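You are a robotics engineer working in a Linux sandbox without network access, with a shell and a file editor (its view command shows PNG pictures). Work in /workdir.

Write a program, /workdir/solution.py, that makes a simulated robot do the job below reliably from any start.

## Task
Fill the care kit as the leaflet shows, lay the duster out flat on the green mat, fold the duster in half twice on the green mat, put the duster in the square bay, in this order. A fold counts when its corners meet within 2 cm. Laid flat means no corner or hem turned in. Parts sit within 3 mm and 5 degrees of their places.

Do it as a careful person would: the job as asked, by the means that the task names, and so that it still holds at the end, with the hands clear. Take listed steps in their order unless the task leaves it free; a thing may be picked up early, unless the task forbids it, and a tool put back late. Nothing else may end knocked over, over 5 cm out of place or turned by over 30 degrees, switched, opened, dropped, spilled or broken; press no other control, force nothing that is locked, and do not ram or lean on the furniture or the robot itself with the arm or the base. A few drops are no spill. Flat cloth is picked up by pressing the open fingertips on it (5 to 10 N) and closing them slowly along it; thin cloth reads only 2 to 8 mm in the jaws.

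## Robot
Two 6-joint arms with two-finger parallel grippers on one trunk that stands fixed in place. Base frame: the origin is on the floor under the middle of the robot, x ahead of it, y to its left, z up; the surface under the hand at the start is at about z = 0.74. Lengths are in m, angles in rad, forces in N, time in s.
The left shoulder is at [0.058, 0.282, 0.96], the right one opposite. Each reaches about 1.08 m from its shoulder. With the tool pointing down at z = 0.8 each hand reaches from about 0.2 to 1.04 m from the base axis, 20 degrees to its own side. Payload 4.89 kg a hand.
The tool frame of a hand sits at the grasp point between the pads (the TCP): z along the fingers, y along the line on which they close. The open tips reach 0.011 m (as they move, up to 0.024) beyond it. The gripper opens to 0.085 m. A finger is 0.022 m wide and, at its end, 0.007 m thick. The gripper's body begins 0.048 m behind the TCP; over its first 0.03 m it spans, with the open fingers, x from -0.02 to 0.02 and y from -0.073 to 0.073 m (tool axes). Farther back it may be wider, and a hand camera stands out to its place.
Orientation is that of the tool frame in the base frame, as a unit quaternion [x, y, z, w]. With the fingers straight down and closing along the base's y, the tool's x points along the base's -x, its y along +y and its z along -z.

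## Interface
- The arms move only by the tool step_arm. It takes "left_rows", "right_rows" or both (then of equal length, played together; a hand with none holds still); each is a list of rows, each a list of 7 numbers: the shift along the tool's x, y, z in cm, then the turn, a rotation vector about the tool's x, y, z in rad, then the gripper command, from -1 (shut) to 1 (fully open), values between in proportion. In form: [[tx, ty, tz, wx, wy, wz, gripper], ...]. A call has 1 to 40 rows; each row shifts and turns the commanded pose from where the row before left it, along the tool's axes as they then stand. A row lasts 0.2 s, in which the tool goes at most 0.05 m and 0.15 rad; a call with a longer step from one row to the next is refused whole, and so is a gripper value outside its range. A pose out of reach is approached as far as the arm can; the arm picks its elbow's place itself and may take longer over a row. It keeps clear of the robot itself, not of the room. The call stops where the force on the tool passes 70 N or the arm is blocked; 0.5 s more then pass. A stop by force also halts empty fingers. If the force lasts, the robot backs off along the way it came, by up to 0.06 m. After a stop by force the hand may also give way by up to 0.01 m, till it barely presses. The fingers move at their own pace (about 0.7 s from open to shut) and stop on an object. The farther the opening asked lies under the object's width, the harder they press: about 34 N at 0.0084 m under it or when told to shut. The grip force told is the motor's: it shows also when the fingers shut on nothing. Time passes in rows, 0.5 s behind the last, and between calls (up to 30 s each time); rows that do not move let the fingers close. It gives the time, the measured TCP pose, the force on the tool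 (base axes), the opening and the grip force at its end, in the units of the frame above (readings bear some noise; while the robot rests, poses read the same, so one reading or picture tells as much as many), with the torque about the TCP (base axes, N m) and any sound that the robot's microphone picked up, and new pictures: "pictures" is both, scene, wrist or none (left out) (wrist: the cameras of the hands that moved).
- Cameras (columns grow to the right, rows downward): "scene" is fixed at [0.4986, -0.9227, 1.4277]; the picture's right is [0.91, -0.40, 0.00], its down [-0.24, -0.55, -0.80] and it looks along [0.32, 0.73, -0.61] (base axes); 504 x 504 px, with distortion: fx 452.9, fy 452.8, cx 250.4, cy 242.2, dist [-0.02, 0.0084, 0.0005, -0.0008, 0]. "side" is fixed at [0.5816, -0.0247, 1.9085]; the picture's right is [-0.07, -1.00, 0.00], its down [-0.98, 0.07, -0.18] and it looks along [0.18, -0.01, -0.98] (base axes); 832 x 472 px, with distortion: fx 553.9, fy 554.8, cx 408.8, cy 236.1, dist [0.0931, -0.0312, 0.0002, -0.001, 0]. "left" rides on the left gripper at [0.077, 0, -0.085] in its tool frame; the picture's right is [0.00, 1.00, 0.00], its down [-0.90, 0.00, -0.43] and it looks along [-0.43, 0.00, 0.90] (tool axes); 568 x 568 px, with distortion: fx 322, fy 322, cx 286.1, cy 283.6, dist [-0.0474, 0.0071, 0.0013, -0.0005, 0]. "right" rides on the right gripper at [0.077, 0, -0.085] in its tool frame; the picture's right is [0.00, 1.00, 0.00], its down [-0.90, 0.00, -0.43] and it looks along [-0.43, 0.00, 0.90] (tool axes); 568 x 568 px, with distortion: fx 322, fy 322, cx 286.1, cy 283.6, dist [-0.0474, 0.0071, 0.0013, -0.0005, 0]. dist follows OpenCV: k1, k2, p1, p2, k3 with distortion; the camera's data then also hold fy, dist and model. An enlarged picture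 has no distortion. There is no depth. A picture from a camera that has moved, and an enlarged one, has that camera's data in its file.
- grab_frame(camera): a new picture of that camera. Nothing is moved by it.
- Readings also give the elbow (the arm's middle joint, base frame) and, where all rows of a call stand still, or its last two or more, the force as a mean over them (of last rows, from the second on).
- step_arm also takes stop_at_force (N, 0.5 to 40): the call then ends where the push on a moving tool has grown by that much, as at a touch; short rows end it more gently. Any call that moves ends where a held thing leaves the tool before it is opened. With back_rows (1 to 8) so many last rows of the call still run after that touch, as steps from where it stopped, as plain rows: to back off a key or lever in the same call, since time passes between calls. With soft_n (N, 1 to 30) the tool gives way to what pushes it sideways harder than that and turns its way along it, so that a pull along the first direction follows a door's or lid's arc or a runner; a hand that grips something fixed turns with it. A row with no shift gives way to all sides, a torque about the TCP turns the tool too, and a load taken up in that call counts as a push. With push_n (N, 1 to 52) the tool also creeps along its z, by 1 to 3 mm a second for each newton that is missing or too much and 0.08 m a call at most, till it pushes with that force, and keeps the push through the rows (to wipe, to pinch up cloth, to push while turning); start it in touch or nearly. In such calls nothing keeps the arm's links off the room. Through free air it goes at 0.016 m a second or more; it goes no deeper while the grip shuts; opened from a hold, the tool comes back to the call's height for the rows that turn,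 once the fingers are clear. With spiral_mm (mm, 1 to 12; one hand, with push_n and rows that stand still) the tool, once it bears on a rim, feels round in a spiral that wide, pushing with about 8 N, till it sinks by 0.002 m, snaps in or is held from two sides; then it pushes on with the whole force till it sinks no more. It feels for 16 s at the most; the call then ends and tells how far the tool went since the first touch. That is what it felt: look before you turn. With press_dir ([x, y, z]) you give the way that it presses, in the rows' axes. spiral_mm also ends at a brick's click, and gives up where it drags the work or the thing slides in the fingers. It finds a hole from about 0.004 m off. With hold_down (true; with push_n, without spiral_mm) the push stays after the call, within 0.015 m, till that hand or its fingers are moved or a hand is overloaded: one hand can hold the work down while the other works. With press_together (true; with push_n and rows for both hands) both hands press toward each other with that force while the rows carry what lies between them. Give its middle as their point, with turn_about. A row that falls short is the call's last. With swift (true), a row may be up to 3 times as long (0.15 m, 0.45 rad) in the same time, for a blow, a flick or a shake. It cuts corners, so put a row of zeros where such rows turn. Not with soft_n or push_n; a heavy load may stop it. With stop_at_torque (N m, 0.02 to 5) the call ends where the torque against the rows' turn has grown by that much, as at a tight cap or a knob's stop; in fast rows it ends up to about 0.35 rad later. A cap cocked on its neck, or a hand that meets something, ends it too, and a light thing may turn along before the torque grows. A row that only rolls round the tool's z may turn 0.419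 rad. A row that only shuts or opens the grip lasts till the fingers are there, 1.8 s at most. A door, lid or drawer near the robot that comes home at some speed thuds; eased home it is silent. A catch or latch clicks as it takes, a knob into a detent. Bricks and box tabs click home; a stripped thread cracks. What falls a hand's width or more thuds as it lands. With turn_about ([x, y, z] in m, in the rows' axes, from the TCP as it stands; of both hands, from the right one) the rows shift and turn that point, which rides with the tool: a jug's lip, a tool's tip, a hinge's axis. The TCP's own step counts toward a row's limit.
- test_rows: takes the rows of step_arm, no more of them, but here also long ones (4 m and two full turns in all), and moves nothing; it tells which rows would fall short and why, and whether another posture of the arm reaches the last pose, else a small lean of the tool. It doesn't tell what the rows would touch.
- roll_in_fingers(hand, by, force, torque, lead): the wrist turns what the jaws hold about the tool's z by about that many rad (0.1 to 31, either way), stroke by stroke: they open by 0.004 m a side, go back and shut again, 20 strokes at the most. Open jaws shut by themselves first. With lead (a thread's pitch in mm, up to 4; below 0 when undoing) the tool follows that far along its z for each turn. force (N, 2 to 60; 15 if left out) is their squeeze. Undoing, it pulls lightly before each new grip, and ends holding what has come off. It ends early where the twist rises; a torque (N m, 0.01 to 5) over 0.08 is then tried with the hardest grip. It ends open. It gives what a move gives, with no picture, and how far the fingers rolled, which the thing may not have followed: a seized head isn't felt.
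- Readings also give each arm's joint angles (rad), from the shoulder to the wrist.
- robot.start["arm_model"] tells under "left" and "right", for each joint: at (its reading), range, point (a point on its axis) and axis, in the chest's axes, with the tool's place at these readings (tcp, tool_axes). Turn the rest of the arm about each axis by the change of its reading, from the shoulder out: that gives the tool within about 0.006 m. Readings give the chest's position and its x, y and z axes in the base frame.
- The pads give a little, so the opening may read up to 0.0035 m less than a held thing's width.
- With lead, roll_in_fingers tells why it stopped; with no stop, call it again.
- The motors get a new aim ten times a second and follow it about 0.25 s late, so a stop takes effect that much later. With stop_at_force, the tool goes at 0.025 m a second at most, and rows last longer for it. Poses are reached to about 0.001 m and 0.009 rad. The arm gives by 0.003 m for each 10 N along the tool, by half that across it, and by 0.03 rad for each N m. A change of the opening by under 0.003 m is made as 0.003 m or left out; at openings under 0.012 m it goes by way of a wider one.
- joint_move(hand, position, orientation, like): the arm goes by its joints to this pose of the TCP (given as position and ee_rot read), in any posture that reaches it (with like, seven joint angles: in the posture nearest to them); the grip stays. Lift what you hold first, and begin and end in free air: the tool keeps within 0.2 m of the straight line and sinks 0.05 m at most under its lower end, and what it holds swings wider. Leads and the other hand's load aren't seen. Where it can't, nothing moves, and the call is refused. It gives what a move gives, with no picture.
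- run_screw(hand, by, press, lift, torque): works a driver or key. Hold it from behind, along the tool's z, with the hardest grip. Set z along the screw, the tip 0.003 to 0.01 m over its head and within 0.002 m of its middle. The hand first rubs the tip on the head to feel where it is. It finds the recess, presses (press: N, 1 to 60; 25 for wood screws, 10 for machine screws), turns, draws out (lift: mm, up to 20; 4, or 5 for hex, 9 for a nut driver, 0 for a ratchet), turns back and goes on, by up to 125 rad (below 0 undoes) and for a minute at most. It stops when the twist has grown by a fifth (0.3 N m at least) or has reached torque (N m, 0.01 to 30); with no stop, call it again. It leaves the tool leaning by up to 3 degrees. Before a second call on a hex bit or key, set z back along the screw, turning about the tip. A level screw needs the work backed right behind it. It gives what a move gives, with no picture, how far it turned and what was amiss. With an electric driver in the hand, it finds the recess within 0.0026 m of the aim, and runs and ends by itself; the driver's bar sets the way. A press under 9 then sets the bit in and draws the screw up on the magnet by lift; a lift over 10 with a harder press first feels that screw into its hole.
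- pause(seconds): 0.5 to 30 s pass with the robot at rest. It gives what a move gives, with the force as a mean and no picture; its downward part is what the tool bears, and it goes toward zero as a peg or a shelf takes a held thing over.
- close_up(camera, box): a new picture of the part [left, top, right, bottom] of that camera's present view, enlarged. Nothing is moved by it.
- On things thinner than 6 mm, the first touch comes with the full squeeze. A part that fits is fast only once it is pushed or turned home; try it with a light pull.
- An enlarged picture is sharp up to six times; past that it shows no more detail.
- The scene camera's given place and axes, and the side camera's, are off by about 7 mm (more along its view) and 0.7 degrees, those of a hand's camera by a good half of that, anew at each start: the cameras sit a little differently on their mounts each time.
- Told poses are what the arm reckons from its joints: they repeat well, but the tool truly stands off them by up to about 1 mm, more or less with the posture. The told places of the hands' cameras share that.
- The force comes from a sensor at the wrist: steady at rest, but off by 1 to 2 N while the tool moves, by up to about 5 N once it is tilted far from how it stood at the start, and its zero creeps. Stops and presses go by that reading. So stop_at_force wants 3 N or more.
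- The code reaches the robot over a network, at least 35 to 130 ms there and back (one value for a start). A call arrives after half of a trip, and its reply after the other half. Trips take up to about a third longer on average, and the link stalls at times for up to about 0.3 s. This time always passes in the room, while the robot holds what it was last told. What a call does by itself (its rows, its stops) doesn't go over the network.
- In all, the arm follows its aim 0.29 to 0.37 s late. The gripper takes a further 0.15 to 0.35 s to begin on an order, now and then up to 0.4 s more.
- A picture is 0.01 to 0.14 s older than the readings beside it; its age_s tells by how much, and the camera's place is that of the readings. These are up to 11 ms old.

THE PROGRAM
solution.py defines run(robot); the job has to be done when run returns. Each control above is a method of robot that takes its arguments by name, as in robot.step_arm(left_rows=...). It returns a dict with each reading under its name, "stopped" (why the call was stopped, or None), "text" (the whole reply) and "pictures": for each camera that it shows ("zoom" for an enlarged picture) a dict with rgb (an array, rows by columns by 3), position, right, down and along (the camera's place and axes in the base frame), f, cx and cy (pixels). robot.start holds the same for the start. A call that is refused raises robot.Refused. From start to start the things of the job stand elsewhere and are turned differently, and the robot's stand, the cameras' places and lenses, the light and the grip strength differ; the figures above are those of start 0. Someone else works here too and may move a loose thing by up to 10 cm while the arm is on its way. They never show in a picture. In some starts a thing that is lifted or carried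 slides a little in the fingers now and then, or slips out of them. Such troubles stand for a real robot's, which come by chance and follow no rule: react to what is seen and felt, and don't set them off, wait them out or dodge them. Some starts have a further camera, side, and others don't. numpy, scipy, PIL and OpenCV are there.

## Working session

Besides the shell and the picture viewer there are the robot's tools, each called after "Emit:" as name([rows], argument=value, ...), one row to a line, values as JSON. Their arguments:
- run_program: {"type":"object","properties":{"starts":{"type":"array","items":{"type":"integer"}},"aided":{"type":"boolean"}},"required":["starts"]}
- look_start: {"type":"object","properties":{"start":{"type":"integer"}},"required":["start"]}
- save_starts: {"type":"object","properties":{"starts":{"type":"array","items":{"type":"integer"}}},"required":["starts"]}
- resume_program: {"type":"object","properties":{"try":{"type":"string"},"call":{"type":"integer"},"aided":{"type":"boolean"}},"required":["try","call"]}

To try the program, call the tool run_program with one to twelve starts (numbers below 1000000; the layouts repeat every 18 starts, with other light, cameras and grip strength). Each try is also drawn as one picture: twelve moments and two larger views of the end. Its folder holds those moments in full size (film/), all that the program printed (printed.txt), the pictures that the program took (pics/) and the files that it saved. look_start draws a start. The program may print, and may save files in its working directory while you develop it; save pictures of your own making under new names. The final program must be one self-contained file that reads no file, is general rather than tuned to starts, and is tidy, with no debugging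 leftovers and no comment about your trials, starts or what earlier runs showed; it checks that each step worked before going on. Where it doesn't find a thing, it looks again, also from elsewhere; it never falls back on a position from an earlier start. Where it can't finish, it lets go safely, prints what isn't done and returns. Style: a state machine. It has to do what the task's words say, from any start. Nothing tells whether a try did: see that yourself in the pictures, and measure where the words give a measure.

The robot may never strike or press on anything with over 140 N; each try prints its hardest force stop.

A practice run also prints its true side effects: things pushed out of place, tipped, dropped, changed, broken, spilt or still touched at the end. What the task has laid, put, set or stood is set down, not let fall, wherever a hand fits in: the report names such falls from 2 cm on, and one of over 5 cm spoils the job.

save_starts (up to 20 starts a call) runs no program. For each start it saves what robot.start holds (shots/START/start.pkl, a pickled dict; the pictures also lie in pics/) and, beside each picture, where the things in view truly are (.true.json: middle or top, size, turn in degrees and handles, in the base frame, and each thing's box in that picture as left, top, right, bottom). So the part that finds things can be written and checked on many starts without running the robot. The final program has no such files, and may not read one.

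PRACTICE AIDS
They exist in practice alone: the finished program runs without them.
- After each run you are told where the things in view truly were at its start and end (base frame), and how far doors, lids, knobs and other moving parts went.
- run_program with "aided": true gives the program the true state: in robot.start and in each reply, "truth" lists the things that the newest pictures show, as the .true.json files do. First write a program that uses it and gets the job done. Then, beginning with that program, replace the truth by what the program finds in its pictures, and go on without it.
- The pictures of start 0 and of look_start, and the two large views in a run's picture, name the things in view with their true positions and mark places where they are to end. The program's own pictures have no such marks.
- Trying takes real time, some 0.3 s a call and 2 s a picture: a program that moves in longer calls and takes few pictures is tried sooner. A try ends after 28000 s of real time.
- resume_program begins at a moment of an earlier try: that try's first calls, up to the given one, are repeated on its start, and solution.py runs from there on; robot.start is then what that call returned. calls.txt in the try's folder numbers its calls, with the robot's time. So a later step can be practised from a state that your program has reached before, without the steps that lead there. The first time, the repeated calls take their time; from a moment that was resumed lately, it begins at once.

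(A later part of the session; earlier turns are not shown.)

```bash
cd /workdir; wc -l src/*.py dev/*.py; cat src/s_fold.py
```

```text
    88 src/a_head.py
   220 src/b_view.py
   122 src/c_parts.py
    69 src/d_tray.py
   109 src/e_shape.py
   136 src/m_arms.py
    68 src/n_station.py
   319 src/p_kit.py
   197 src/q_cloth.py
   235 src/r_spread.py
   178 src/s_fold.py
    25 src/y_run.py
    49 dev/base.py
     1 dev/check.py
   120 dev/devrun.py
    21 dev/edge.py
    69 dev/exp.py
    20 dev/f1.py
    11 dev/f2.py
    12 dev/fs.py
    24 dev/lib.py
    98 dev/mo.py
    14 dev/mont.py
    23 dev/ops.py
    11 dev/pinches.py
   113 dev/s_fold_old.py
    11 dev/sheet.py
    14 dev/t_cal.py
    21 dev/t_corner.py
    36 dev/t_paint.py
    32 dev/t_pair.py
    17 dev/t_parts.py
    17 dev/t_shape.py
    33 dev/t_tray.py
    23 dev/t_tray2.py
    22 dev/t_tray3.py
     7 dev/v1.py
    12 dev/v2.py
    23 dev/v3.py
    15 dev/v4.py
     9 dev/v5.py
     3 dev/v6.py
    11 dev/v7.py
     3 dev/z.py
  2661 total


# ---------------------------------------------------------------- folding and packing the duster

class Folding:
    """The states that fold the flat duster twice and lay it in the bay.

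    Each fold is made as with a towel: the cloth is pinched on the crease and raised until its
    halves hang together, then drawn in over the edge of the bench, so that no hem is tucked under.
    """

    def __init__(self, duster, kit, spreading):
        self.duster, self.kit, self.spreading, self.station = duster, kit, spreading, duster.station
        self.then = None
        self.folds = self.restarts = self.misses = 0
        self.packed = False

    # ---- states

    def fold_once(self):
        duster, shape = self.duster, self.duster.shape
        ahead = heading(shape.pose[2])
        pinches = {}
        for hand in HANDS:
            outward = SIDE[hand] * across(ahead)
            ends = [tip.xy for tip in shape.tips if (tip.xy - shape.middle) @ outward > 0]
            pinches[hand] = Pinch(shape.nearest(np.mean(ends, 0)) - 0.014 * outward, ahead, V.get('gap1', 0.04))
        self.fold(pinches, self.spreading.home[1] - self.station.mat[1], V.get('trail1', 0.45), -0.035, V.get('edge1', True))
        return self.check_strip

    def check_strip(self):
        shape = self.duster.find()
        if self.is_folded(shape, 1, slack=0.008) and self.is_folded(self.duster.look_at_corners(), 1):
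            self.folds = 1
            return self.fold_again
        return self.start_over

    def fold_again(self):
        duster, shape = self.duster, self.duster.shape
        ahead = heading(shape.pose[2])
        near, far = HANDS if self.station.mat[1] < 0 else HANDS[::-1]
        insets = (0.022, 0.016) if V.get('edge1', True) else (0.016, 0.022)
        offsets = {near: insets[0] - shape.half[0], far: shape.half[0] - insets[1]}
        duster.lean[near] = 0.4 * ahead
        pinches = {h: Pinch(placed((offsets[h], 0.0), shape.pose), across(ahead), V.get('gap2', 0.065)) for h in HANDS}
        left = np.clip(-0.04 * SIDE[near] - self.station.mat[1], -0.09, 0.09)
        if self.fold(pinches, left, V.get('trail2', 0.6), -0.05, V.get('edge2', True)):
            return self.turn_packet
        return self.check_strip if self.may_repeat() else self.start_over

    def turn_packet(self):
        """Slides the packet well onto the mat and turns it, so that its last crease faces the robot."""
        duster, station = self.duster, self.station
        self.kit.view_pockets()
        shape = duster.find()
        if not self.is_folded(shape, 2, slack=0.008):
            return self.start_over
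        station.rest("left")
        duster.yaw["right"] = shape.pose[2] + 2.7
        duster.expected = station.on_mat(-0.08, 0.03)
        duster.slide({"right": shape.pose[:2]}, {"right": duster.expected}, gap=0.08, turn=station.mat[2] - shape.pose[2] - np.pi)
        return self.check_packet

    def check_packet(self):
        shape = self.duster.find()
        if self.is_folded(shape, 2, slack=0.008) and self.is_folded(self.duster.look_at_corners(), 2):
            self.folds = 2
            return self.pack
        return self.start_over

    def pack(self):
        """Takes the packet by its crease, swings it round on the mat and draws it over the rim into the bay."""
        duster, tray, yaw = self.duster, self.kit.tray, self.station.mat[2]
        hook = V.get('hook', lambda tag: None)
        if self.feed_into_jaws():
            hook('grip')
            tail, goal = duster.tips("right")[:2] + 0.12 * heading(yaw), placed(BAY_MIDDLE + (0.0, 0.28), tray)
            path = [duster.aim("right", duster.tips("right") - 0.015 * lifted(heading(yaw)), 0.04, heading(yaw), speed=0.06)]
            for share in np.linspace(0.2, 1.0, 5):
                angle = yaw + share * (tray[2] + np.pi / 2 - yaw)
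                duster.yaw["right"] = angle - np.pi / 2
                path.append(duster.aim("right", tail + share * (goal - tail) - 0.135 * heading(angle), 0.04, 0.8 * heading(angle), speed=0.08))
            duster.expected = placed(BAY_MIDDLE, tray)
            if duster.follow({"right": path}):
                hook('swung')
                duster.carry({"right": [(placed(BAY_MIDDLE + (0.0, y), tray), height, lean * heading(angle))
                                        for y, height, lean in ((0.1, 0.06, 0.7), (-0.02, 0.05, 0.7), (-0.042, 0.02, 0.55))]}, speed=0.08)
                hook('down')
        duster.slip_off(["right"])
        return self.check_bay

    def check_bay(self):
        shape = self.duster.find()
        bay = np.append(placed(BAY_MIDDLE, self.kit.tray), self.kit.tray[2])
        if shape.lies_within(bay, BAY_HALF) and self.is_folded(shape, 2, slack=0.004):
            self.packed = True
            return self.then
        on_mat = shape.lies_within(self.station.mat, MAT_SIDE / 2)
        return self.check_packet if on_mat and self.may_repeat() else self.start_over

    def start_over(self):
        """A fold that is not right is not mended: the duster is spread again."""
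        self.restarts += 1
        if self.restarts > V.get('restarts', 12):
            raise Trouble("the duster's corners cannot be made to meet")
        self.folds = self.misses = 0
        self.spreading.forget()
        return self.fetch if self.kit.over_tray(self.duster.shape.outline, 0.0).any() else self.spreading.survey

    def fetch(self):
        """Brings the duster back from the tray to the mat."""
        duster, shape, kit = self.duster, self.duster.shape, self.kit
        spots = shape.middle + np.multiply.outer((0.0, 0.35, 0.7), shape.outline[::10] - shape.middle).reshape(-1, 2)
        room = kit.hand_room(spots, 0.0, 0.05, TRAY_FLOOR, kit.obstacles()).min(-1)
        xy = spots[np.argmax(np.minimum(room, 0.03) + 0.1 * spots[:, 1])]
        held = duster.pinch({"right": Pinch(xy, heading(np.pi / 2), 0.05)}, over=0.06)
        if held:
            duster.expected = home = self.spreading.home
            duster.carry({"right": [(xy, 0.2), (home - (0.0, 0.05), 0.25), (home + (0.0, 0.08), 0.03)]})
        duster.let_go(["right"])
        duster.find()
        return self.spreading.survey if held else self.start_over

    # ---- handling and judging

    def fold(self, pinches, left, trail, end, edge):
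        """Hangs the duster from its crease and lays it on the mat, so far to the left of the middle."""
        duster, station = self.duster, self.station
        done = duster.pinch(pinches)
        half = norm(duster.tips("left")[:2] - duster.tips("right")[:2]) / 2

        def both(*points):
            return {h: [(station.on_mat(ahead, left + SIDE[h] * half), height, (-lean, 0.0)) for ahead, height, lean in points]
                    for h in HANDS}

        done = done and duster.carry({h: [(duster.tips(h)[:2], 0.15)] for h in HANDS}, speed=0.06)
        done = done and duster.swing(station.on_mat(station.edge - 0.04 if edge else 0.07, left), station.mat[2] + np.pi / 2)
        if edge:
            done = done and duster.carry(both((station.edge - 0.04, 0.04, 0.0), (station.edge + 0.025, 0.025, trail / 2),
                                              (station.edge + 0.065, 0.02, trail), (end - 0.015, 0.02, trail), (end, 0.012, trail)), speed=0.07)
        else:
            done = done and duster.carry(both((0.05, 0.135, -trail), (-0.06, 0.07, -trail), (-0.125, 0.012, -trail)), speed=0.07)
        duster.expected = station.on_mat(-0.08, left)
        if done:
            duster.slip_off(HANDS)
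        else:
            duster.let_go(HANDS)
        return done

    def feed_into_jaws(self):
        """The right hand waits level with the bench, at its edge, and the left slides the packet in: so all layers are held."""
        duster, station, shape = self.duster, self.station, self.duster.shape
        ahead, mouth = heading(station.mat[2]), station.on_mat(station.edge - 0.004, 0.03)

        def jaws(gap, back=0.0, **options):
            return duster.aim("right", mouth - back * ahead, gap / 2 - 0.004, 1.47 * ahead, gap, **options)

        station.rest("left")
        duster.yaw = {"left": shape.pose[2] - 2.7, "right": station.mat[2] - np.pi / 2}
        if not (duster.hover({"right": jaws(0.036, 0.02)}) and duster.arms.move("right", jaws(0.036, speed=CREEP), stop_at_force=6)):
            return False
        duster.expected = mouth + (shape.half[0] - V.get('deep', 0.03)) * ahead
        duster.slide({"left": shape.pose[:2]}, {"left": duster.expected}, gap=0.08, turn=station.mat[2] - shape.pose[2])
        V.get('hook', lambda tag: None)('fed')
        duster.arms.move("right", jaws(0.024, rows=2), jaws(0.012, rows=2), Aim(gap=SHUT, rows=3))
        station.rest("left")
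        return duster.holds("right")

    def may_repeat(self):
        self.misses += 1
        return self.misses < 4

    @staticmethod
    def is_folded(shape, folds, slack=0.0):
        """Whether the outline is the rectangle of so many folds. Corners that miss each other widen or fray it."""
        slack += V.get('slack', 0.0)
        sides = 2 * shape.half - DUSTER_SIDE / np.array([2, folds])
        return (sides > -0.014 - slack).all() and (sides < 0.006 + slack).all() and shape.flaw < 0.008 + slack
```

```bash
cd /workdir; cat src/q_cloth.py
```

```text
# ---------------------------------------------------------------- handling the duster

# Where the fingertips are to meet, along which line they close, and from what opening.
# With stay, the hand follows so that the finger that closing points to stays in its place.
Pinch = namedtuple("Pinch", "xy closing gap stay", defaults=(0.0,))


def reach_at(height):
    """How far from its foot an upright hand reaches with its TCP so high over the bench."""
    return np.interp(height, (0.03, 0.13, 0.33, 0.43), (0.912, 0.895, 0.835, 0.775))


class Duster:
    """Finding, pinching, carrying and letting go of the duster. Places are those of the fingertips."""

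    def __init__(self, station):
        self.station, self.arms = station, station.arms
        self.yaw = dict.fromkeys(HANDS, 0.0)
        self.lean = dict.fromkeys(HANDS, np.zeros(2))
        self.shape = self.expected = None

    # ---- looking

    def find(self):
        """Looks for the duster, first where it is expected, and keeps its whole outline."""
        station = self.station
        if any(lean.any() for lean in self.lean.values()):
            station.rest(*HANDS)
            self.lean = dict.fromkeys(HANDS, np.zeros(2))
        places = [station.on_mat(*place) for place in ((0.06, 0.3), (0.0, 0.0), (0.0, -0.35), (0.0, 0.5))]
        for place in [self.expected] * (self.expected is not None) + places:
            shape = self.outline([self.look_at(place)])
            if shape.found and len(shape.unseen):
                place = shape.unseen.mean(0)
                shape = self.outline(shape.views + [self.look_at(place, np.pi / 2 * (place[0] > shape.middle[0]))])
            if shape.found:
                self.shape, self.expected = shape, shape.middle
                return shape
        raise Trouble("the duster is not to be seen")

    def outline(self, views):
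        return Shape(views, Plan(self.station.on_mat(0.06, 0.0), 0.32, 0.75, 0.002))

    def look_at(self, xy, turned=0.0):
        hand = HANDS[int(xy[1] < 0)]
        return self.station.look(hand, (max(xy[0], 0.7), xy[1] + SIDE[hand] * 0.02), 0.33, -SIDE[hand] * turned)

    def look_at_corners(self):
        """Adds a view from straight above each corner, in which a raised corner does not pass for a flat one."""
        views = list(self.shape.views)
        for corner in sorted(self.shape.box_corners(), key=lambda corner: corner.xy[1]):
            hand = HANDS[int(corner.xy[1] < self.shape.middle[1])]
            views.append(self.station.look(hand, corner.xy + 0.077 * corner.inward, 0.15, bearing(corner.inward)))
        shape = self.outline(views)
        self.shape = shape if shape.found else self.find()
        return self.shape

    # ---- handling

    def tips(self, hand):
        return self.arms.place(hand) + self.arms.turn(hand).apply(tip_reach(self.arms.gap[hand]) * UP)

    def aim(self, hand, xy, height, trail=(0.0, 0.0), gap=SHUT, level=False, **options):
        """Fingertips to a place, pointing toward trail, and leaning outward as far as they must to reach it.

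        With level they lean outward only in the way that keeps both fingertips equally low.
        """
        out = np.asarray(xy[:2]) - 0.24 * (self.lean[hand] + trail) - ARM_FOOT[hand]
        way = heading(self.yaw[hand]) if level else unit(out)
        share, most = way @ unit(out), 0.6 if level else 0.95
        more = max(norm(out) - reach_at(height + 0.025), 0) / 0.22 * share / max(share ** 2, 0.05)
        turn = leaning(trail + np.clip(more, -most, most) * way) * leaning(self.lean[hand]) * tool(self.yaw[hand])
        low_edge = 0.011 * abs(turn.apply((1, 0, 0))[2])
        return Aim(lifted(xy, height + low_edge) - turn.apply(tip_reach(gap) * UP), turn, gap, **options)

    def face(self, hand, xy, closing, inward=None):
        """Sets the hand's yaw so that it closes along a line, if it can with its camera on the side away from inward."""
        ahead = across(closing)
        inward = heading(-SIDE[hand] * 0.6) if inward is None else inward
        yaw = bearing(ahead if ahead @ inward > 0 else -ahead)
        self.yaw[hand] = unwound(hand, xy, yaw if abs(roll_of(hand, xy, yaw)) < MOST_ROLL else yaw + np.pi)

    def holds(self, hand):
        return self.arms.gap[hand] == SHUT and self.arms.width(hand) > 0.0007

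    def hover(self, aims):
        """Brings the hands from above to these aims. Tells whether they are there."""
        done = self.arms.together({h: self.arms.approach(h, aim.place, aim.turn, aim.gap) for h, aim in aims.items()})
        return done and all(self.arms.reached(h, aim) for h, aim in aims.items())

    def pinch(self, pinches, over=0.02):
        """Presses the open fingertips on the cloth and closes them along it. Tells whether all hands hold cloth."""
        arms = self.arms
        if len(pinches) == 1:
            (hand, pinch), = pinches.items()
            self.face(hand, pinch.xy, pinch.closing)
            self.station.make_room(hand, pinch.xy)
        else:
            for hand, other in zip(HANDS, HANDS[::-1]):
                self.face(hand, pinches[hand].xy, pinches[hand].closing, pinches[other].xy - pinches[hand].xy)
            self.station.rest(*HANDS)
        above = {h: self.aim(h, p.xy, over, gap=p.gap, level=True) for h, p in pinches.items()}
        if not self.hover(above):
            return False
        arms.together({h: [self.aim(h, p.xy, 0.003, gap=p.gap, level=True, speed=CREEP)] for h, p in pinches.items()},
                      stop_at_force=4)
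        arms.together({h: [Aim(rows=2)] for h in pinches}, push_n=9)
        arms.together({h: self.stroke(h, p) for h, p in pinches.items()}, push_n=9)
        return all(map(self.holds, pinches))

    def stroke(self, hand, pinch):
        """Aims that shut the fingers slowly."""
        way = pinch.gap - 0.013
        shift = np.append((pinch.stay * way / 2 + 0.0005) * pinch.closing, 0.0)
        return [Aim(self.arms.place(hand) + share * shift, gap=pinch.gap - share * way)
                for share in (0.25, 0.5, 0.75, 1.0)] + [Aim(gap=SHUT, rows=2)]

    def carry(self, ways, **options):
        """Leads the fingertips along ways, lists of (xy, height). Tells whether the cloth is still held."""
        return self.follow({h: [self.aim(h, *point, **options) for point in way] for h, way in ways.items()})

    def follow(self, paths):
        return self.arms.together(paths) and all(self.holds(h) and self.arms.reached(h, paths[h][-1]) for h in paths)

    def swing(self, xy, direction):
        """Carries what hangs between the hands to xy, turning it so that the line from right to left has this direction."""
        left, right = (self.tips(hand) for hand in HANDS)
        middle, half, height = (left + right)[:2] / 2, norm((left - right)[:2]) / 2, left[2] - BENCH_Z
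        step = wrap(direction - bearing(left - right)) / 5
        paths = {hand: [] for hand in HANDS}
        for count in range(1, 6):
            for hand in HANDS:
                self.yaw[hand] += step
                self.lean[hand] = placed(self.lean[hand], (0, 0, step))
                place = middle + count / 5 * (xy - middle) + SIDE[hand] * half * heading(direction - (5 - count) * step)
                paths[hand].append(self.aim(hand, place, height, speed=0.1))
        return self.follow(paths)

    def let_go(self, hands, gap=0.036, floor=0.004):
        """Lowers the hands until they touch or are at floor, opens them and lifts them."""
        arms = self.arms
        here = {h: self.tips(h) for h in hands}
        if any(place[2] > BENCH_Z + floor + 0.025 for place in here.values()):
            arms.together({h: [self.aim(h, here[h], floor + 0.025, level=True, speed=CARRY)] for h in hands})
        arms.together({h: [self.aim(h, here[h], floor, level=True, speed=CREEP)] for h in hands}, stop_at_force=3)
        arms.together({h: [Aim(gap=gap)] for h in hands})
        arms.together({h: [Aim(arms.place(h) + rise * UP, speed=speed) for rise, speed in ((0.02, 0.05), (0.07, CARRY))]
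                       for h in hands})

    def slide(self, starts, ends, gap=SHUT, turn=0.0):
        """Presses the fingertips on the cloth and slides it over the mat."""
        arms = self.arms
        if self.hover({h: self.aim(h, xy, 0.03, gap=gap) for h, xy in starts.items()}):
            arms.together({h: [self.aim(h, xy, 0.001, gap=gap, speed=CREEP)] for h, xy in starts.items()}, stop_at_force=3)
            paths = {h: [Aim(rows=2)] for h in starts}
            for share in (0.5, 1.0):
                for h, xy in starts.items():
                    self.yaw[h] += turn / 2
                    paths[h].append(self.aim(h, xy + share * (ends[h] - xy), self.tips(h)[2] - BENCH_Z, gap=gap,
                                             speed=0.04, rows=int(abs(turn) / 0.2)))
            arms.together(paths, push_n=4)
        arms.together({h: [Aim(arms.place(h) + 0.06 * UP, speed=CARRY)] for h in starts})

    def slip_off(self, hands, gap=0.016):
        """Opens the leaning fingers a little and draws them back off the cloth."""
        arms = self.arms
        arms.together({h: [Aim(gap=gap)] for h in hands})
        back = {h: arms.place(h) - 0.025 * arms.turn(h).apply(UP) for h in hands}
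        arms.together({h: [Aim(back[h], speed=0.04), Aim(lifted(self.tips(h), 0.12), leaning(self.lean[h]) * tool(self.yaw[h]))]
                       for h in hands})

    def brush(self, corner):
        """Skims outward over a corner with the shut fingers, which turns it back if it stands up."""
        hand = min(HANDS, key=lambda h: stretch_of(h, corner.xy))
        start, end = corner.xy + 0.045 * corner.inward, corner.xy - 0.006 * corner.inward
        self.face(hand, corner.xy, corner.inward)
        self.station.make_room(hand, corner.xy)
        if self.hover({hand: self.aim(hand, start, 0.02)}):
            self.arms.move(hand, *(self.aim(hand, xy, 0.004, speed=CREEP) for xy in (start, end)), stop_at_force=4)
        self.arms.move(hand, Aim(self.arms.place(hand) + 0.04 * UP, speed=CARRY))

    def shake(self, hand):
        swing = 100 * self.arms.turn(hand).inv().apply((0.0, 0.1, 0.0))
        rows = [[*(way * swing).tolist(), 0, 0, 0, -1] for way in (1, -1) * 3]
        self.arms.reading = self.arms.robot.step_arm(**{hand + "_rows": rows}, swift=True)

    def pull_taut(self):
        """Moves the hands apart until the cloth pulls. Gives half their distance."""
        def half():
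            return (self.tips("left") - self.tips("right"))[1] / 2

        way = min(0.205 - half(), 0.06)
        self.arms.together({h: [Aim(self.arms.place(h) + (0, SIDE[h] * way, 0), speed=CREEP / 2)] for h in HANDS},
                           stop_at_force=3)
        return half() - 0.003
```

```bash
cd /workdir; cat dev/devrun.py; echo ------; cat dev/exp.py
```

```text
import sys, inspect, functools, traceback
exec(open('/workdir/dev/lib.py').read())
T0=time.time(); LOG=open('log.txt','w')
def log(*a): print(*a,file=LOG,flush=True)
def short(x):
    if isinstance(x,Shape): return 'S'
    if isinstance(x,View): return 'V'
    if isinstance(x,Part): return x.name
    if isinstance(x,Rot): return 'R'
    if isinstance(x,np.ndarray): return str(np.round(x,4).tolist()) if x.size<9 else 'A%s'%(x.shape,)
    if isinstance(x,(float,np.floating)): return '%.4g'%x
    if isinstance(x,dict): return '{'+','.join('%s:%s'%(k,short(v)) for k,v in x.items())+'}'
    if isinstance(x,(list,tuple)): return '('+','.join(map(short,x[:8]))+')'
    if inspect.ismethod(x): return x.__name__
    return str(x)[:40]
TRUTH={}
class Proxy:
    def __init__(s,r): s.r=r; s.start=r.start; s.Refused=r.Refused; s.n=0; s.note(r.start)
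    def note(s,r):
        for t in r.get('truth') or []: TRUTH[t['name'].split()[-1]]=t
    def __getattr__(s,name):
        def call(**k):
            r=getattr(s.r,name)(**k); s.n+=1; s.note(r)
            who='<'.join(f.function for f in inspect.stack(0)[1:6] if f.function not in('together','move','call','wrapped','run','<module>','_run_code','_run_module_as_main'))
            if name=='step_arm':
                hs=[h for h in HANDS if h+'_rows' in k]
                log('   #%d t=%.0f/%.0f'%(s.n,r['clock'],time.time()-T0),who,{a:b for a,b in k.items() if 'rows' not in a} or '',*['%s%s F%s w%.1f'%(h[0],np.round(r[h+'_position'],4).tolist(),r[h+'_wrist_force'],1000*r[h+'_gripper_width']) for h in hs],('STOP '+r['stopped'][:90]) if r['stopped'] else '')
                m=re.search(r'[^\n]*(short|reach|block|itself)[^\n]*',r['text'])
                if m: log('   TEXT',m.group(0)[:400])
            elif name=='grab_frame':
                tr={t['name'].split()[-1]:t for t in r.get('truth') or []}
                log('   #%d pic'%s.n,k['camera'],*['%s%s%s'%(n,t['centre'],' TILT%s'%t['tilt'] if t.get('tilt') else '') for n,t in tr.items() if n in WATCH and 'centre' in t],*([tr['duster']['own_corners'],tr['duster']['lies_open'],tr['duster']['top_z']] if 'duster' in tr and 'cloth' in WATCH else []))
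            return r
        return call
WATCH={'tin','brush','bottle','slicker','tray'}
def trace(cls,*names):
    for n in names:
        def mk(f,n):
            @functools.wraps(f)
            def wrapped(*a,**k):
                r=f(*a,**k); log(n+short(a[1:] if cls else a),'->',short(r)); return r
            return wrapped
        if cls: setattr(cls,n,mk(getattr(cls,n),n))
        else: globals()[n]=mk(globals()[n],n)
trace(Kit,'find_part','stage_part','insert_part','check_part','check_kit','stand_part_up','inspect','is_seated','grasp','seat','carry')
trace(None,'fit_tray','fit_mat','fit_bench_edge')
_cal=Station.calibrate
def calibrate(self,hand):
    _cal(self,hand); pickle.dump(dict(mount=self.mount,bench=self.bench,mat=self.mat),open('cal.pkl','wb'))
Station.calibrate=calibrate

def drawshape(views,shape,centre,half=0.27,extra=(),cell=0.001):
    plan=Plan(centre,half*0.8,half,cell); im=plan.draw(views[0],0.003)[0].clip(0,255).astype(np.uint8).copy()
    def px(p): q=(np.asarray(p)[:2]-plan.origin)/plan.cell; return int(round(q[1])),int(round(q[0]))
    for t in shape.tips:
        if t.flat: cv2.putText(im,'%.0f'%(t.cut*1000),px(t.xy-0.014*t.inward+(0.006,-0.01)),0,0.6,(255,255,255),2)
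    for p in extra: cv2.circle(im,px(p),5,(255,0,255),1)
    return im
NS=[0]; LASTV=[]
def corners(): return np.array(TRUTH['duster']['own_corners']) if 'duster' in TRUTH else np.zeros((0,3))
def record(shape,tag=''):
    d=TRUTH.get('duster',{})
    im=drawshape(shape.views,shape,shape.middle,extra=corners())
    cv2.putText(im,'%s.%d %s a%.3f o%s'%(START,NS[0],tag,shape.area,d.get('lies_open')),(4,16),0,0.55,(255,255,255),2)
    cv2.imwrite('s%02d.png'%NS[0],im[:,:,::-1])
    K=corners(); D=[round(1000*norm(K[i]-K[j])) for i,j in ((0,1),(2,3),(0,3),(1,2),(0,2),(1,3))] if len(K) else ''
    log('SHAPE',NS[0],tag,'area %.3f'%shape.area,'open',d.get('lies_open'),'top',d.get('top_z'),'box',short(shape.pose),np.round(2000*shape.half).tolist(),'flaw %.0f'%(1000*shape.flaw),'cuts',[round(1000*t.cut) for t in shape.tips if t.flat],'D',D,'corners',K.tolist()); NS[0]+=1
_find=Duster.find
def find(self):
    shape=_find(self); record(shape); return shape
Duster.find=find
_lac=Duster.look_at_corners
def lac(self):
    shape=_lac(self); NS[0]-=1; record(shape,'c'); return shape
Duster.look_at_corners=lac
trace(Spreading,'survey','lay_by_corner','lay_by_hem','best_pair','diagonal','finish','brush_corners')
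trace(Duster,'pinch','carry','pull_taut')
trace(Folding,'fold_once','fold_again','pack','turn_packet','check_strip','check_packet','check_bay','start_over','fetch'); trace(Folding,'feed_into_jaws'); trace(Spreading,'smooth')
START=int(re.search(r'start(\d+)',os.getcwd()).group(1)) if 'start' in os.getcwd() else 0
V={}
_run=run
def run(robot):
    _run(Proxy(robot))
def skip_kit():
    def find_part(self):
        st=self.station; c=st.mat[1]; k=0; st.look('left',(0.7,c+0.33),0.3)
        for name,w in (('tin',.055),('brush',.032),('bottle',.034),('slicker',.024)):
            t=TRUTH[name]; xy=np.array(t['centre'][:2])
            if xy[1]<c+0.42 and xy[0]>0.65 or xy[1]<c+0.3:
                yaw=wrap(np.radians(t['yaw']-90),np.pi) if name=='brush' else 0
                to=np.array([0.62+0.07*k,c+0.555]); k+=1
                self.arms.move('left',*self.arms.approach('left',lifted(xy,0.04),tool(yaw),min(w+0.025,OPEN)),Aim(gap=w-0.01))
                self.arms.move('left',*self.arms.approach('left',lifted(to,0.042),tool(1.57)),Aim(gap=OPEN),Aim(lifted(to,CLEAR)))
        return self.then
    Kit.find_part=find_part
def resumed(robot,run):
    C=pickle.load(open('/workdir/runs/%s/cal.pkl'%run,'rb')); st=Station(Proxy(robot)); st.mount,st.bench,st.mat=C['mount'],C['bench'],C['mat']; st.edge=-0.215
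    for h in HANDS: st.arms.gap[h]=SHUT if st.arms.width(h)<0.01 else min(st.arms.width(h),OPEN)
    return st
def turn_no(name):
    f='/workdir/dev/count_'+name; n=int(open(f).read()) if os.path.exists(f) else 0; open(f,'w').write(str(n+1)); return n
def job(robot,run):
    st=resumed(robot,run); du=Duster(st); sp=Spreading(du); kit=Kit(st,sp.survey); kit.waiting=[]; kit.tray=np.array([0.78,round(st.mat[1],2)-0.31,0.0])
    fo=Folding(du,kit,sp); sp.then=fo.fold_once; du.expected=sp.home
    return st,du,sp,fo
def play(state):
    while state is not None: state=state()
NZ=[0]
def zoom(st,hand,xy,half=0.04,tag=''):
    v=View(st.robot.grab_frame(camera=hand)['pictures'][hand],mount=st.mount[hand]); u=v.pixels(lifted(xy,0.004)); r=norm(v.pixels(lifted(np.add(xy[:2],(0,half)),0.004))-u)
    box=[int(np.clip(a,0,567)) for a in (u[0]-r,u[1]-r,u[0]+r,u[1]+r)]
    im=np.asarray(st.robot.close_up(camera=hand,box=box)['pictures']['zoom']['rgb']).copy()
    cv2.putText(im,tag,(4,26),0,0.9,(255,255,255),2); cv2.imwrite('z%02d.png'%NZ[0],im[:,:,::-1]); NZ[0]+=1; log('ZOOM',tag,corners().tolist())
def scene(st,xy,tag='',h=0.07,half=0.24,cam='scene'):
    v=View(st.robot.start['pictures'][cam] if cam in st.robot.start.get('pictures',{}) else st.robot.grab_frame(camera=cam)['pictures'][cam],on_hand=False)
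    u=v.pixels(lifted(xy,h)); r=half*v.focal[0]/norm(lifted(xy,h)-v.place)
    box=[int(np.clip(a,0,503)) for a in (u[0]-r,u[1]-r*0.8,u[0]+r,u[1]+r*0.8)]
    im=np.asarray(st.robot.close_up(camera=cam,box=box)['pictures']['zoom']['rgb']).copy()
    cv2.putText(im,tag,(4,26),0,0.9,(255,255,255),2); cv2.imwrite('z%02d.png'%NZ[0],im[:,:,::-1]); NZ[0]+=1; log('SCENE',tag,corners().tolist())
exec(open('/workdir/dev/exp.py').read())
------
skip_kit(); V.update(rounds=12,restarts=0,slack=0.012)
_fp=Kit.find_part
def fp(self):
    self.tray=np.array([0.78,round(self.station.mat[1],2)-0.31,0.0]); return _fp(self)
Kit.find_part=fp
def truth(st,hand='left'):
    st.robot.grab_frame(camera='scene'); return corners().copy()
def chords(K): return [round(1000*norm(K[i]-K[j])) for i,j in ((0,1),(1,2),(2,3),(3,0))],np.round(1000*(K[:,2]-.741)).astype(int).tolist()
_f1=Folding.fold_once
def f1(self):
    du,st=self.duster,self.station; sh=du.shape; K0=corners().copy()
    C=[min(sh.tips,key=lambda t:norm(t.xy-b.xy)).xy for b in sh.box_corners()]   # far-left, near-left, near-right, far-right
    mode=START%2
    for l,r in (((0,2),(1,3)) if mode else ((0,1),(2,3))):
        a,b=C[l],C[r]; u=unit(a-b); sa,sb=a+0.026*unit(sh.pose[:2]-a),b+0.026*unit(sh.pose[:2]-b)
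        st.rest(*HANDS); du.face('left',sa,across(u),-u); du.face('right',sb,across(u),u)
        du.slide({'left':sa,'right':sb},{'left':sa+0.012*u,'right':sb-0.012*u})
    st.rest(*HANDS); du.find(); du.look_at_corners()
    log('STRETCH','diag' if mode else 'side',chords(K0),'->',chords(corners()))
    return _f1(self)
Folding.fold_once=f1
VAR=[dict(),dict(force=18),dict(force=5),dict(gap=.045),dict(force=18,gap=.045),dict(stay=.95,gap=.05,tilt=.02),dict(stagger=True),dict(gap=.08),dict(steps=10),dict(force=28,gap=.055)]
def pinch2(du,P,force=9,steps=4,stagger=False,far=None,**k):
    A=du.arms
    for hand,other in zip(HANDS,HANDS[::-1]): du.face(hand,P[hand].xy,P[hand].closing,P[other].xy-P[hand].xy)
    if not du.hover({h:du.aim(h,p.xy,0.02,gap=p.gap,level=True) for h,p in P.items()}): return None
    A.together({h:[du.aim(h,p.xy,0.003,gap=p.gap,level=True,speed=CREEP)] for h,p in P.items()},stop_at_force=4)
    def stroke(h):
        p=P[h]; way=p.gap-0.013; shift=np.append((p.stay*way/2+0.0005)*p.closing,0.0)
        return [Aim(A.place(h)+s*shift,gap=p.gap-s*way) for s in np.arange(1,steps+1)/steps]+[Aim(gap=SHUT,rows=2)]
    T={}
    for hs in ([[far],[HANDS[far=='left']]] if stagger else [HANDS]):
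        A.together({h:[Aim(rows=2)] for h in hs},push_n=force)
        for h in hs: T[h]=(A.reading[h+'_ft_torque'][0],A.force(h)[2])
        A.together({h:stroke(h) for h in hs},push_n=force)
    return T
_f2=Folding.fold_again
def f2(self):
    du,st=self.duster,self.station; A=du.arms; sh=du.shape
    near,far=HANDS if st.mat[1]<0 else HANDS[::-1]
    for n in range(20):
        if A.reading['clock']>1000: break
        v=(n+START*3)%len(VAR); var=VAR[v]
        st.rest(*HANDS); K0=truth(st); o=np.argsort(K0[:,1]); R,L=K0[o[:2]],K0[o[2:]]
        left=unit(L.mean(0)[:2]-R.mean(0)[:2]); ahead=-across(left); base=K0.mean(0)[:2]+left*(0,-0.04,0.04)[n%3]
        if norm(L.mean(0)-R.mean(0))<0.26 or max(norm(L[0]-L[1]),norm(R[0]-R[1]))>0.045: log('GIVEUP',K0.tolist()); break
        du.lean={near:0.4*ahead+var.get('tilt',0)*left,far:var.get('tilt',0)*left}
        P={h:Pinch(base+d*ahead,left,var.get('gap',0.065),var.get('stay',0.0)) for h,d in ((near,0.02),(far,0.128))}
        T=pinch2(du,P,far=far,**var); K1=truth(st)
        mv=np.round(1000*(K1-K0)[:,:2]@left).astype(int); tb=lambda ids:sorted(ids,key=lambda i:-K0[i,2])
        log('TRIAL',n,v,var,'R',mv[tb(o[:2])].tolist(),'L',mv[tb(o[2:])].tolist(),'w %.1f %.1f'%(1000*A.width(near),1000*A.width(far)),'T',T and T[near],'pre',round(1000*norm(R[0]-R[1])),round(1000*norm(L[0]-L[1])))
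        A.together({h:[Aim(gap=P[h].gap)] for h in HANDS}); A.together({h:[Aim(A.place(h)+0.03*UP,speed=0.06)] for h in HANDS})
        st.rest(*HANDS); du.lean=dict.fromkeys(HANDS,np.zeros(2)); K2=truth(st)
        du.yaw={h:-SIDE[h]*np.pi/2 for h in HANDS}
        y=K2.mean(0)[1]; hx=K2[:,0].mean()+0.058; hy=(K2[o[2:],1].min()-K2[o[:2],1].max())/2-0.02
        du.slide({h:np.array([hx,y+SIDE[h]*hy]) for h in HANDS},{h:np.array([0.665,sp_y(st)+SIDE[h]*0.132]) for h in HANDS},gap=0.08)
    du.lean=dict.fromkeys(HANDS,np.zeros(2)); st.rest(*HANDS); du.find(); du.look_at_corners()
    return _f2(self)
def sp_y(st): return st.mat[1]+np.clip(-0.25*st.mat[1],-0.02,0.02)
Folding.fold_again=f2
_cb=Folding.check_bay
def cb(self):
    r=_cb(self); du=self.duster; K=corners().copy(); xy=K[np.argmax(K[:,2])][:2]; xy=xy+0.008*unit(du.shape.middle-xy)
    if r is None:
        du.yaw['right']=0.0; du.hover({'right':du.aim('right',xy,0.05)}); du.arms.move('right',du.aim('right',xy,0.005,speed=CREEP),stop_at_force=4)
        du.arms.move('right',Aim(rows=15),push_n=8); du.arms.move('right',Aim(du.arms.place('right')+0.06*UP,speed=0.05)); du.find()
        log('PAT',K.tolist(),'->',corners().tolist())
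    return r
Folding.check_bay=cb
```

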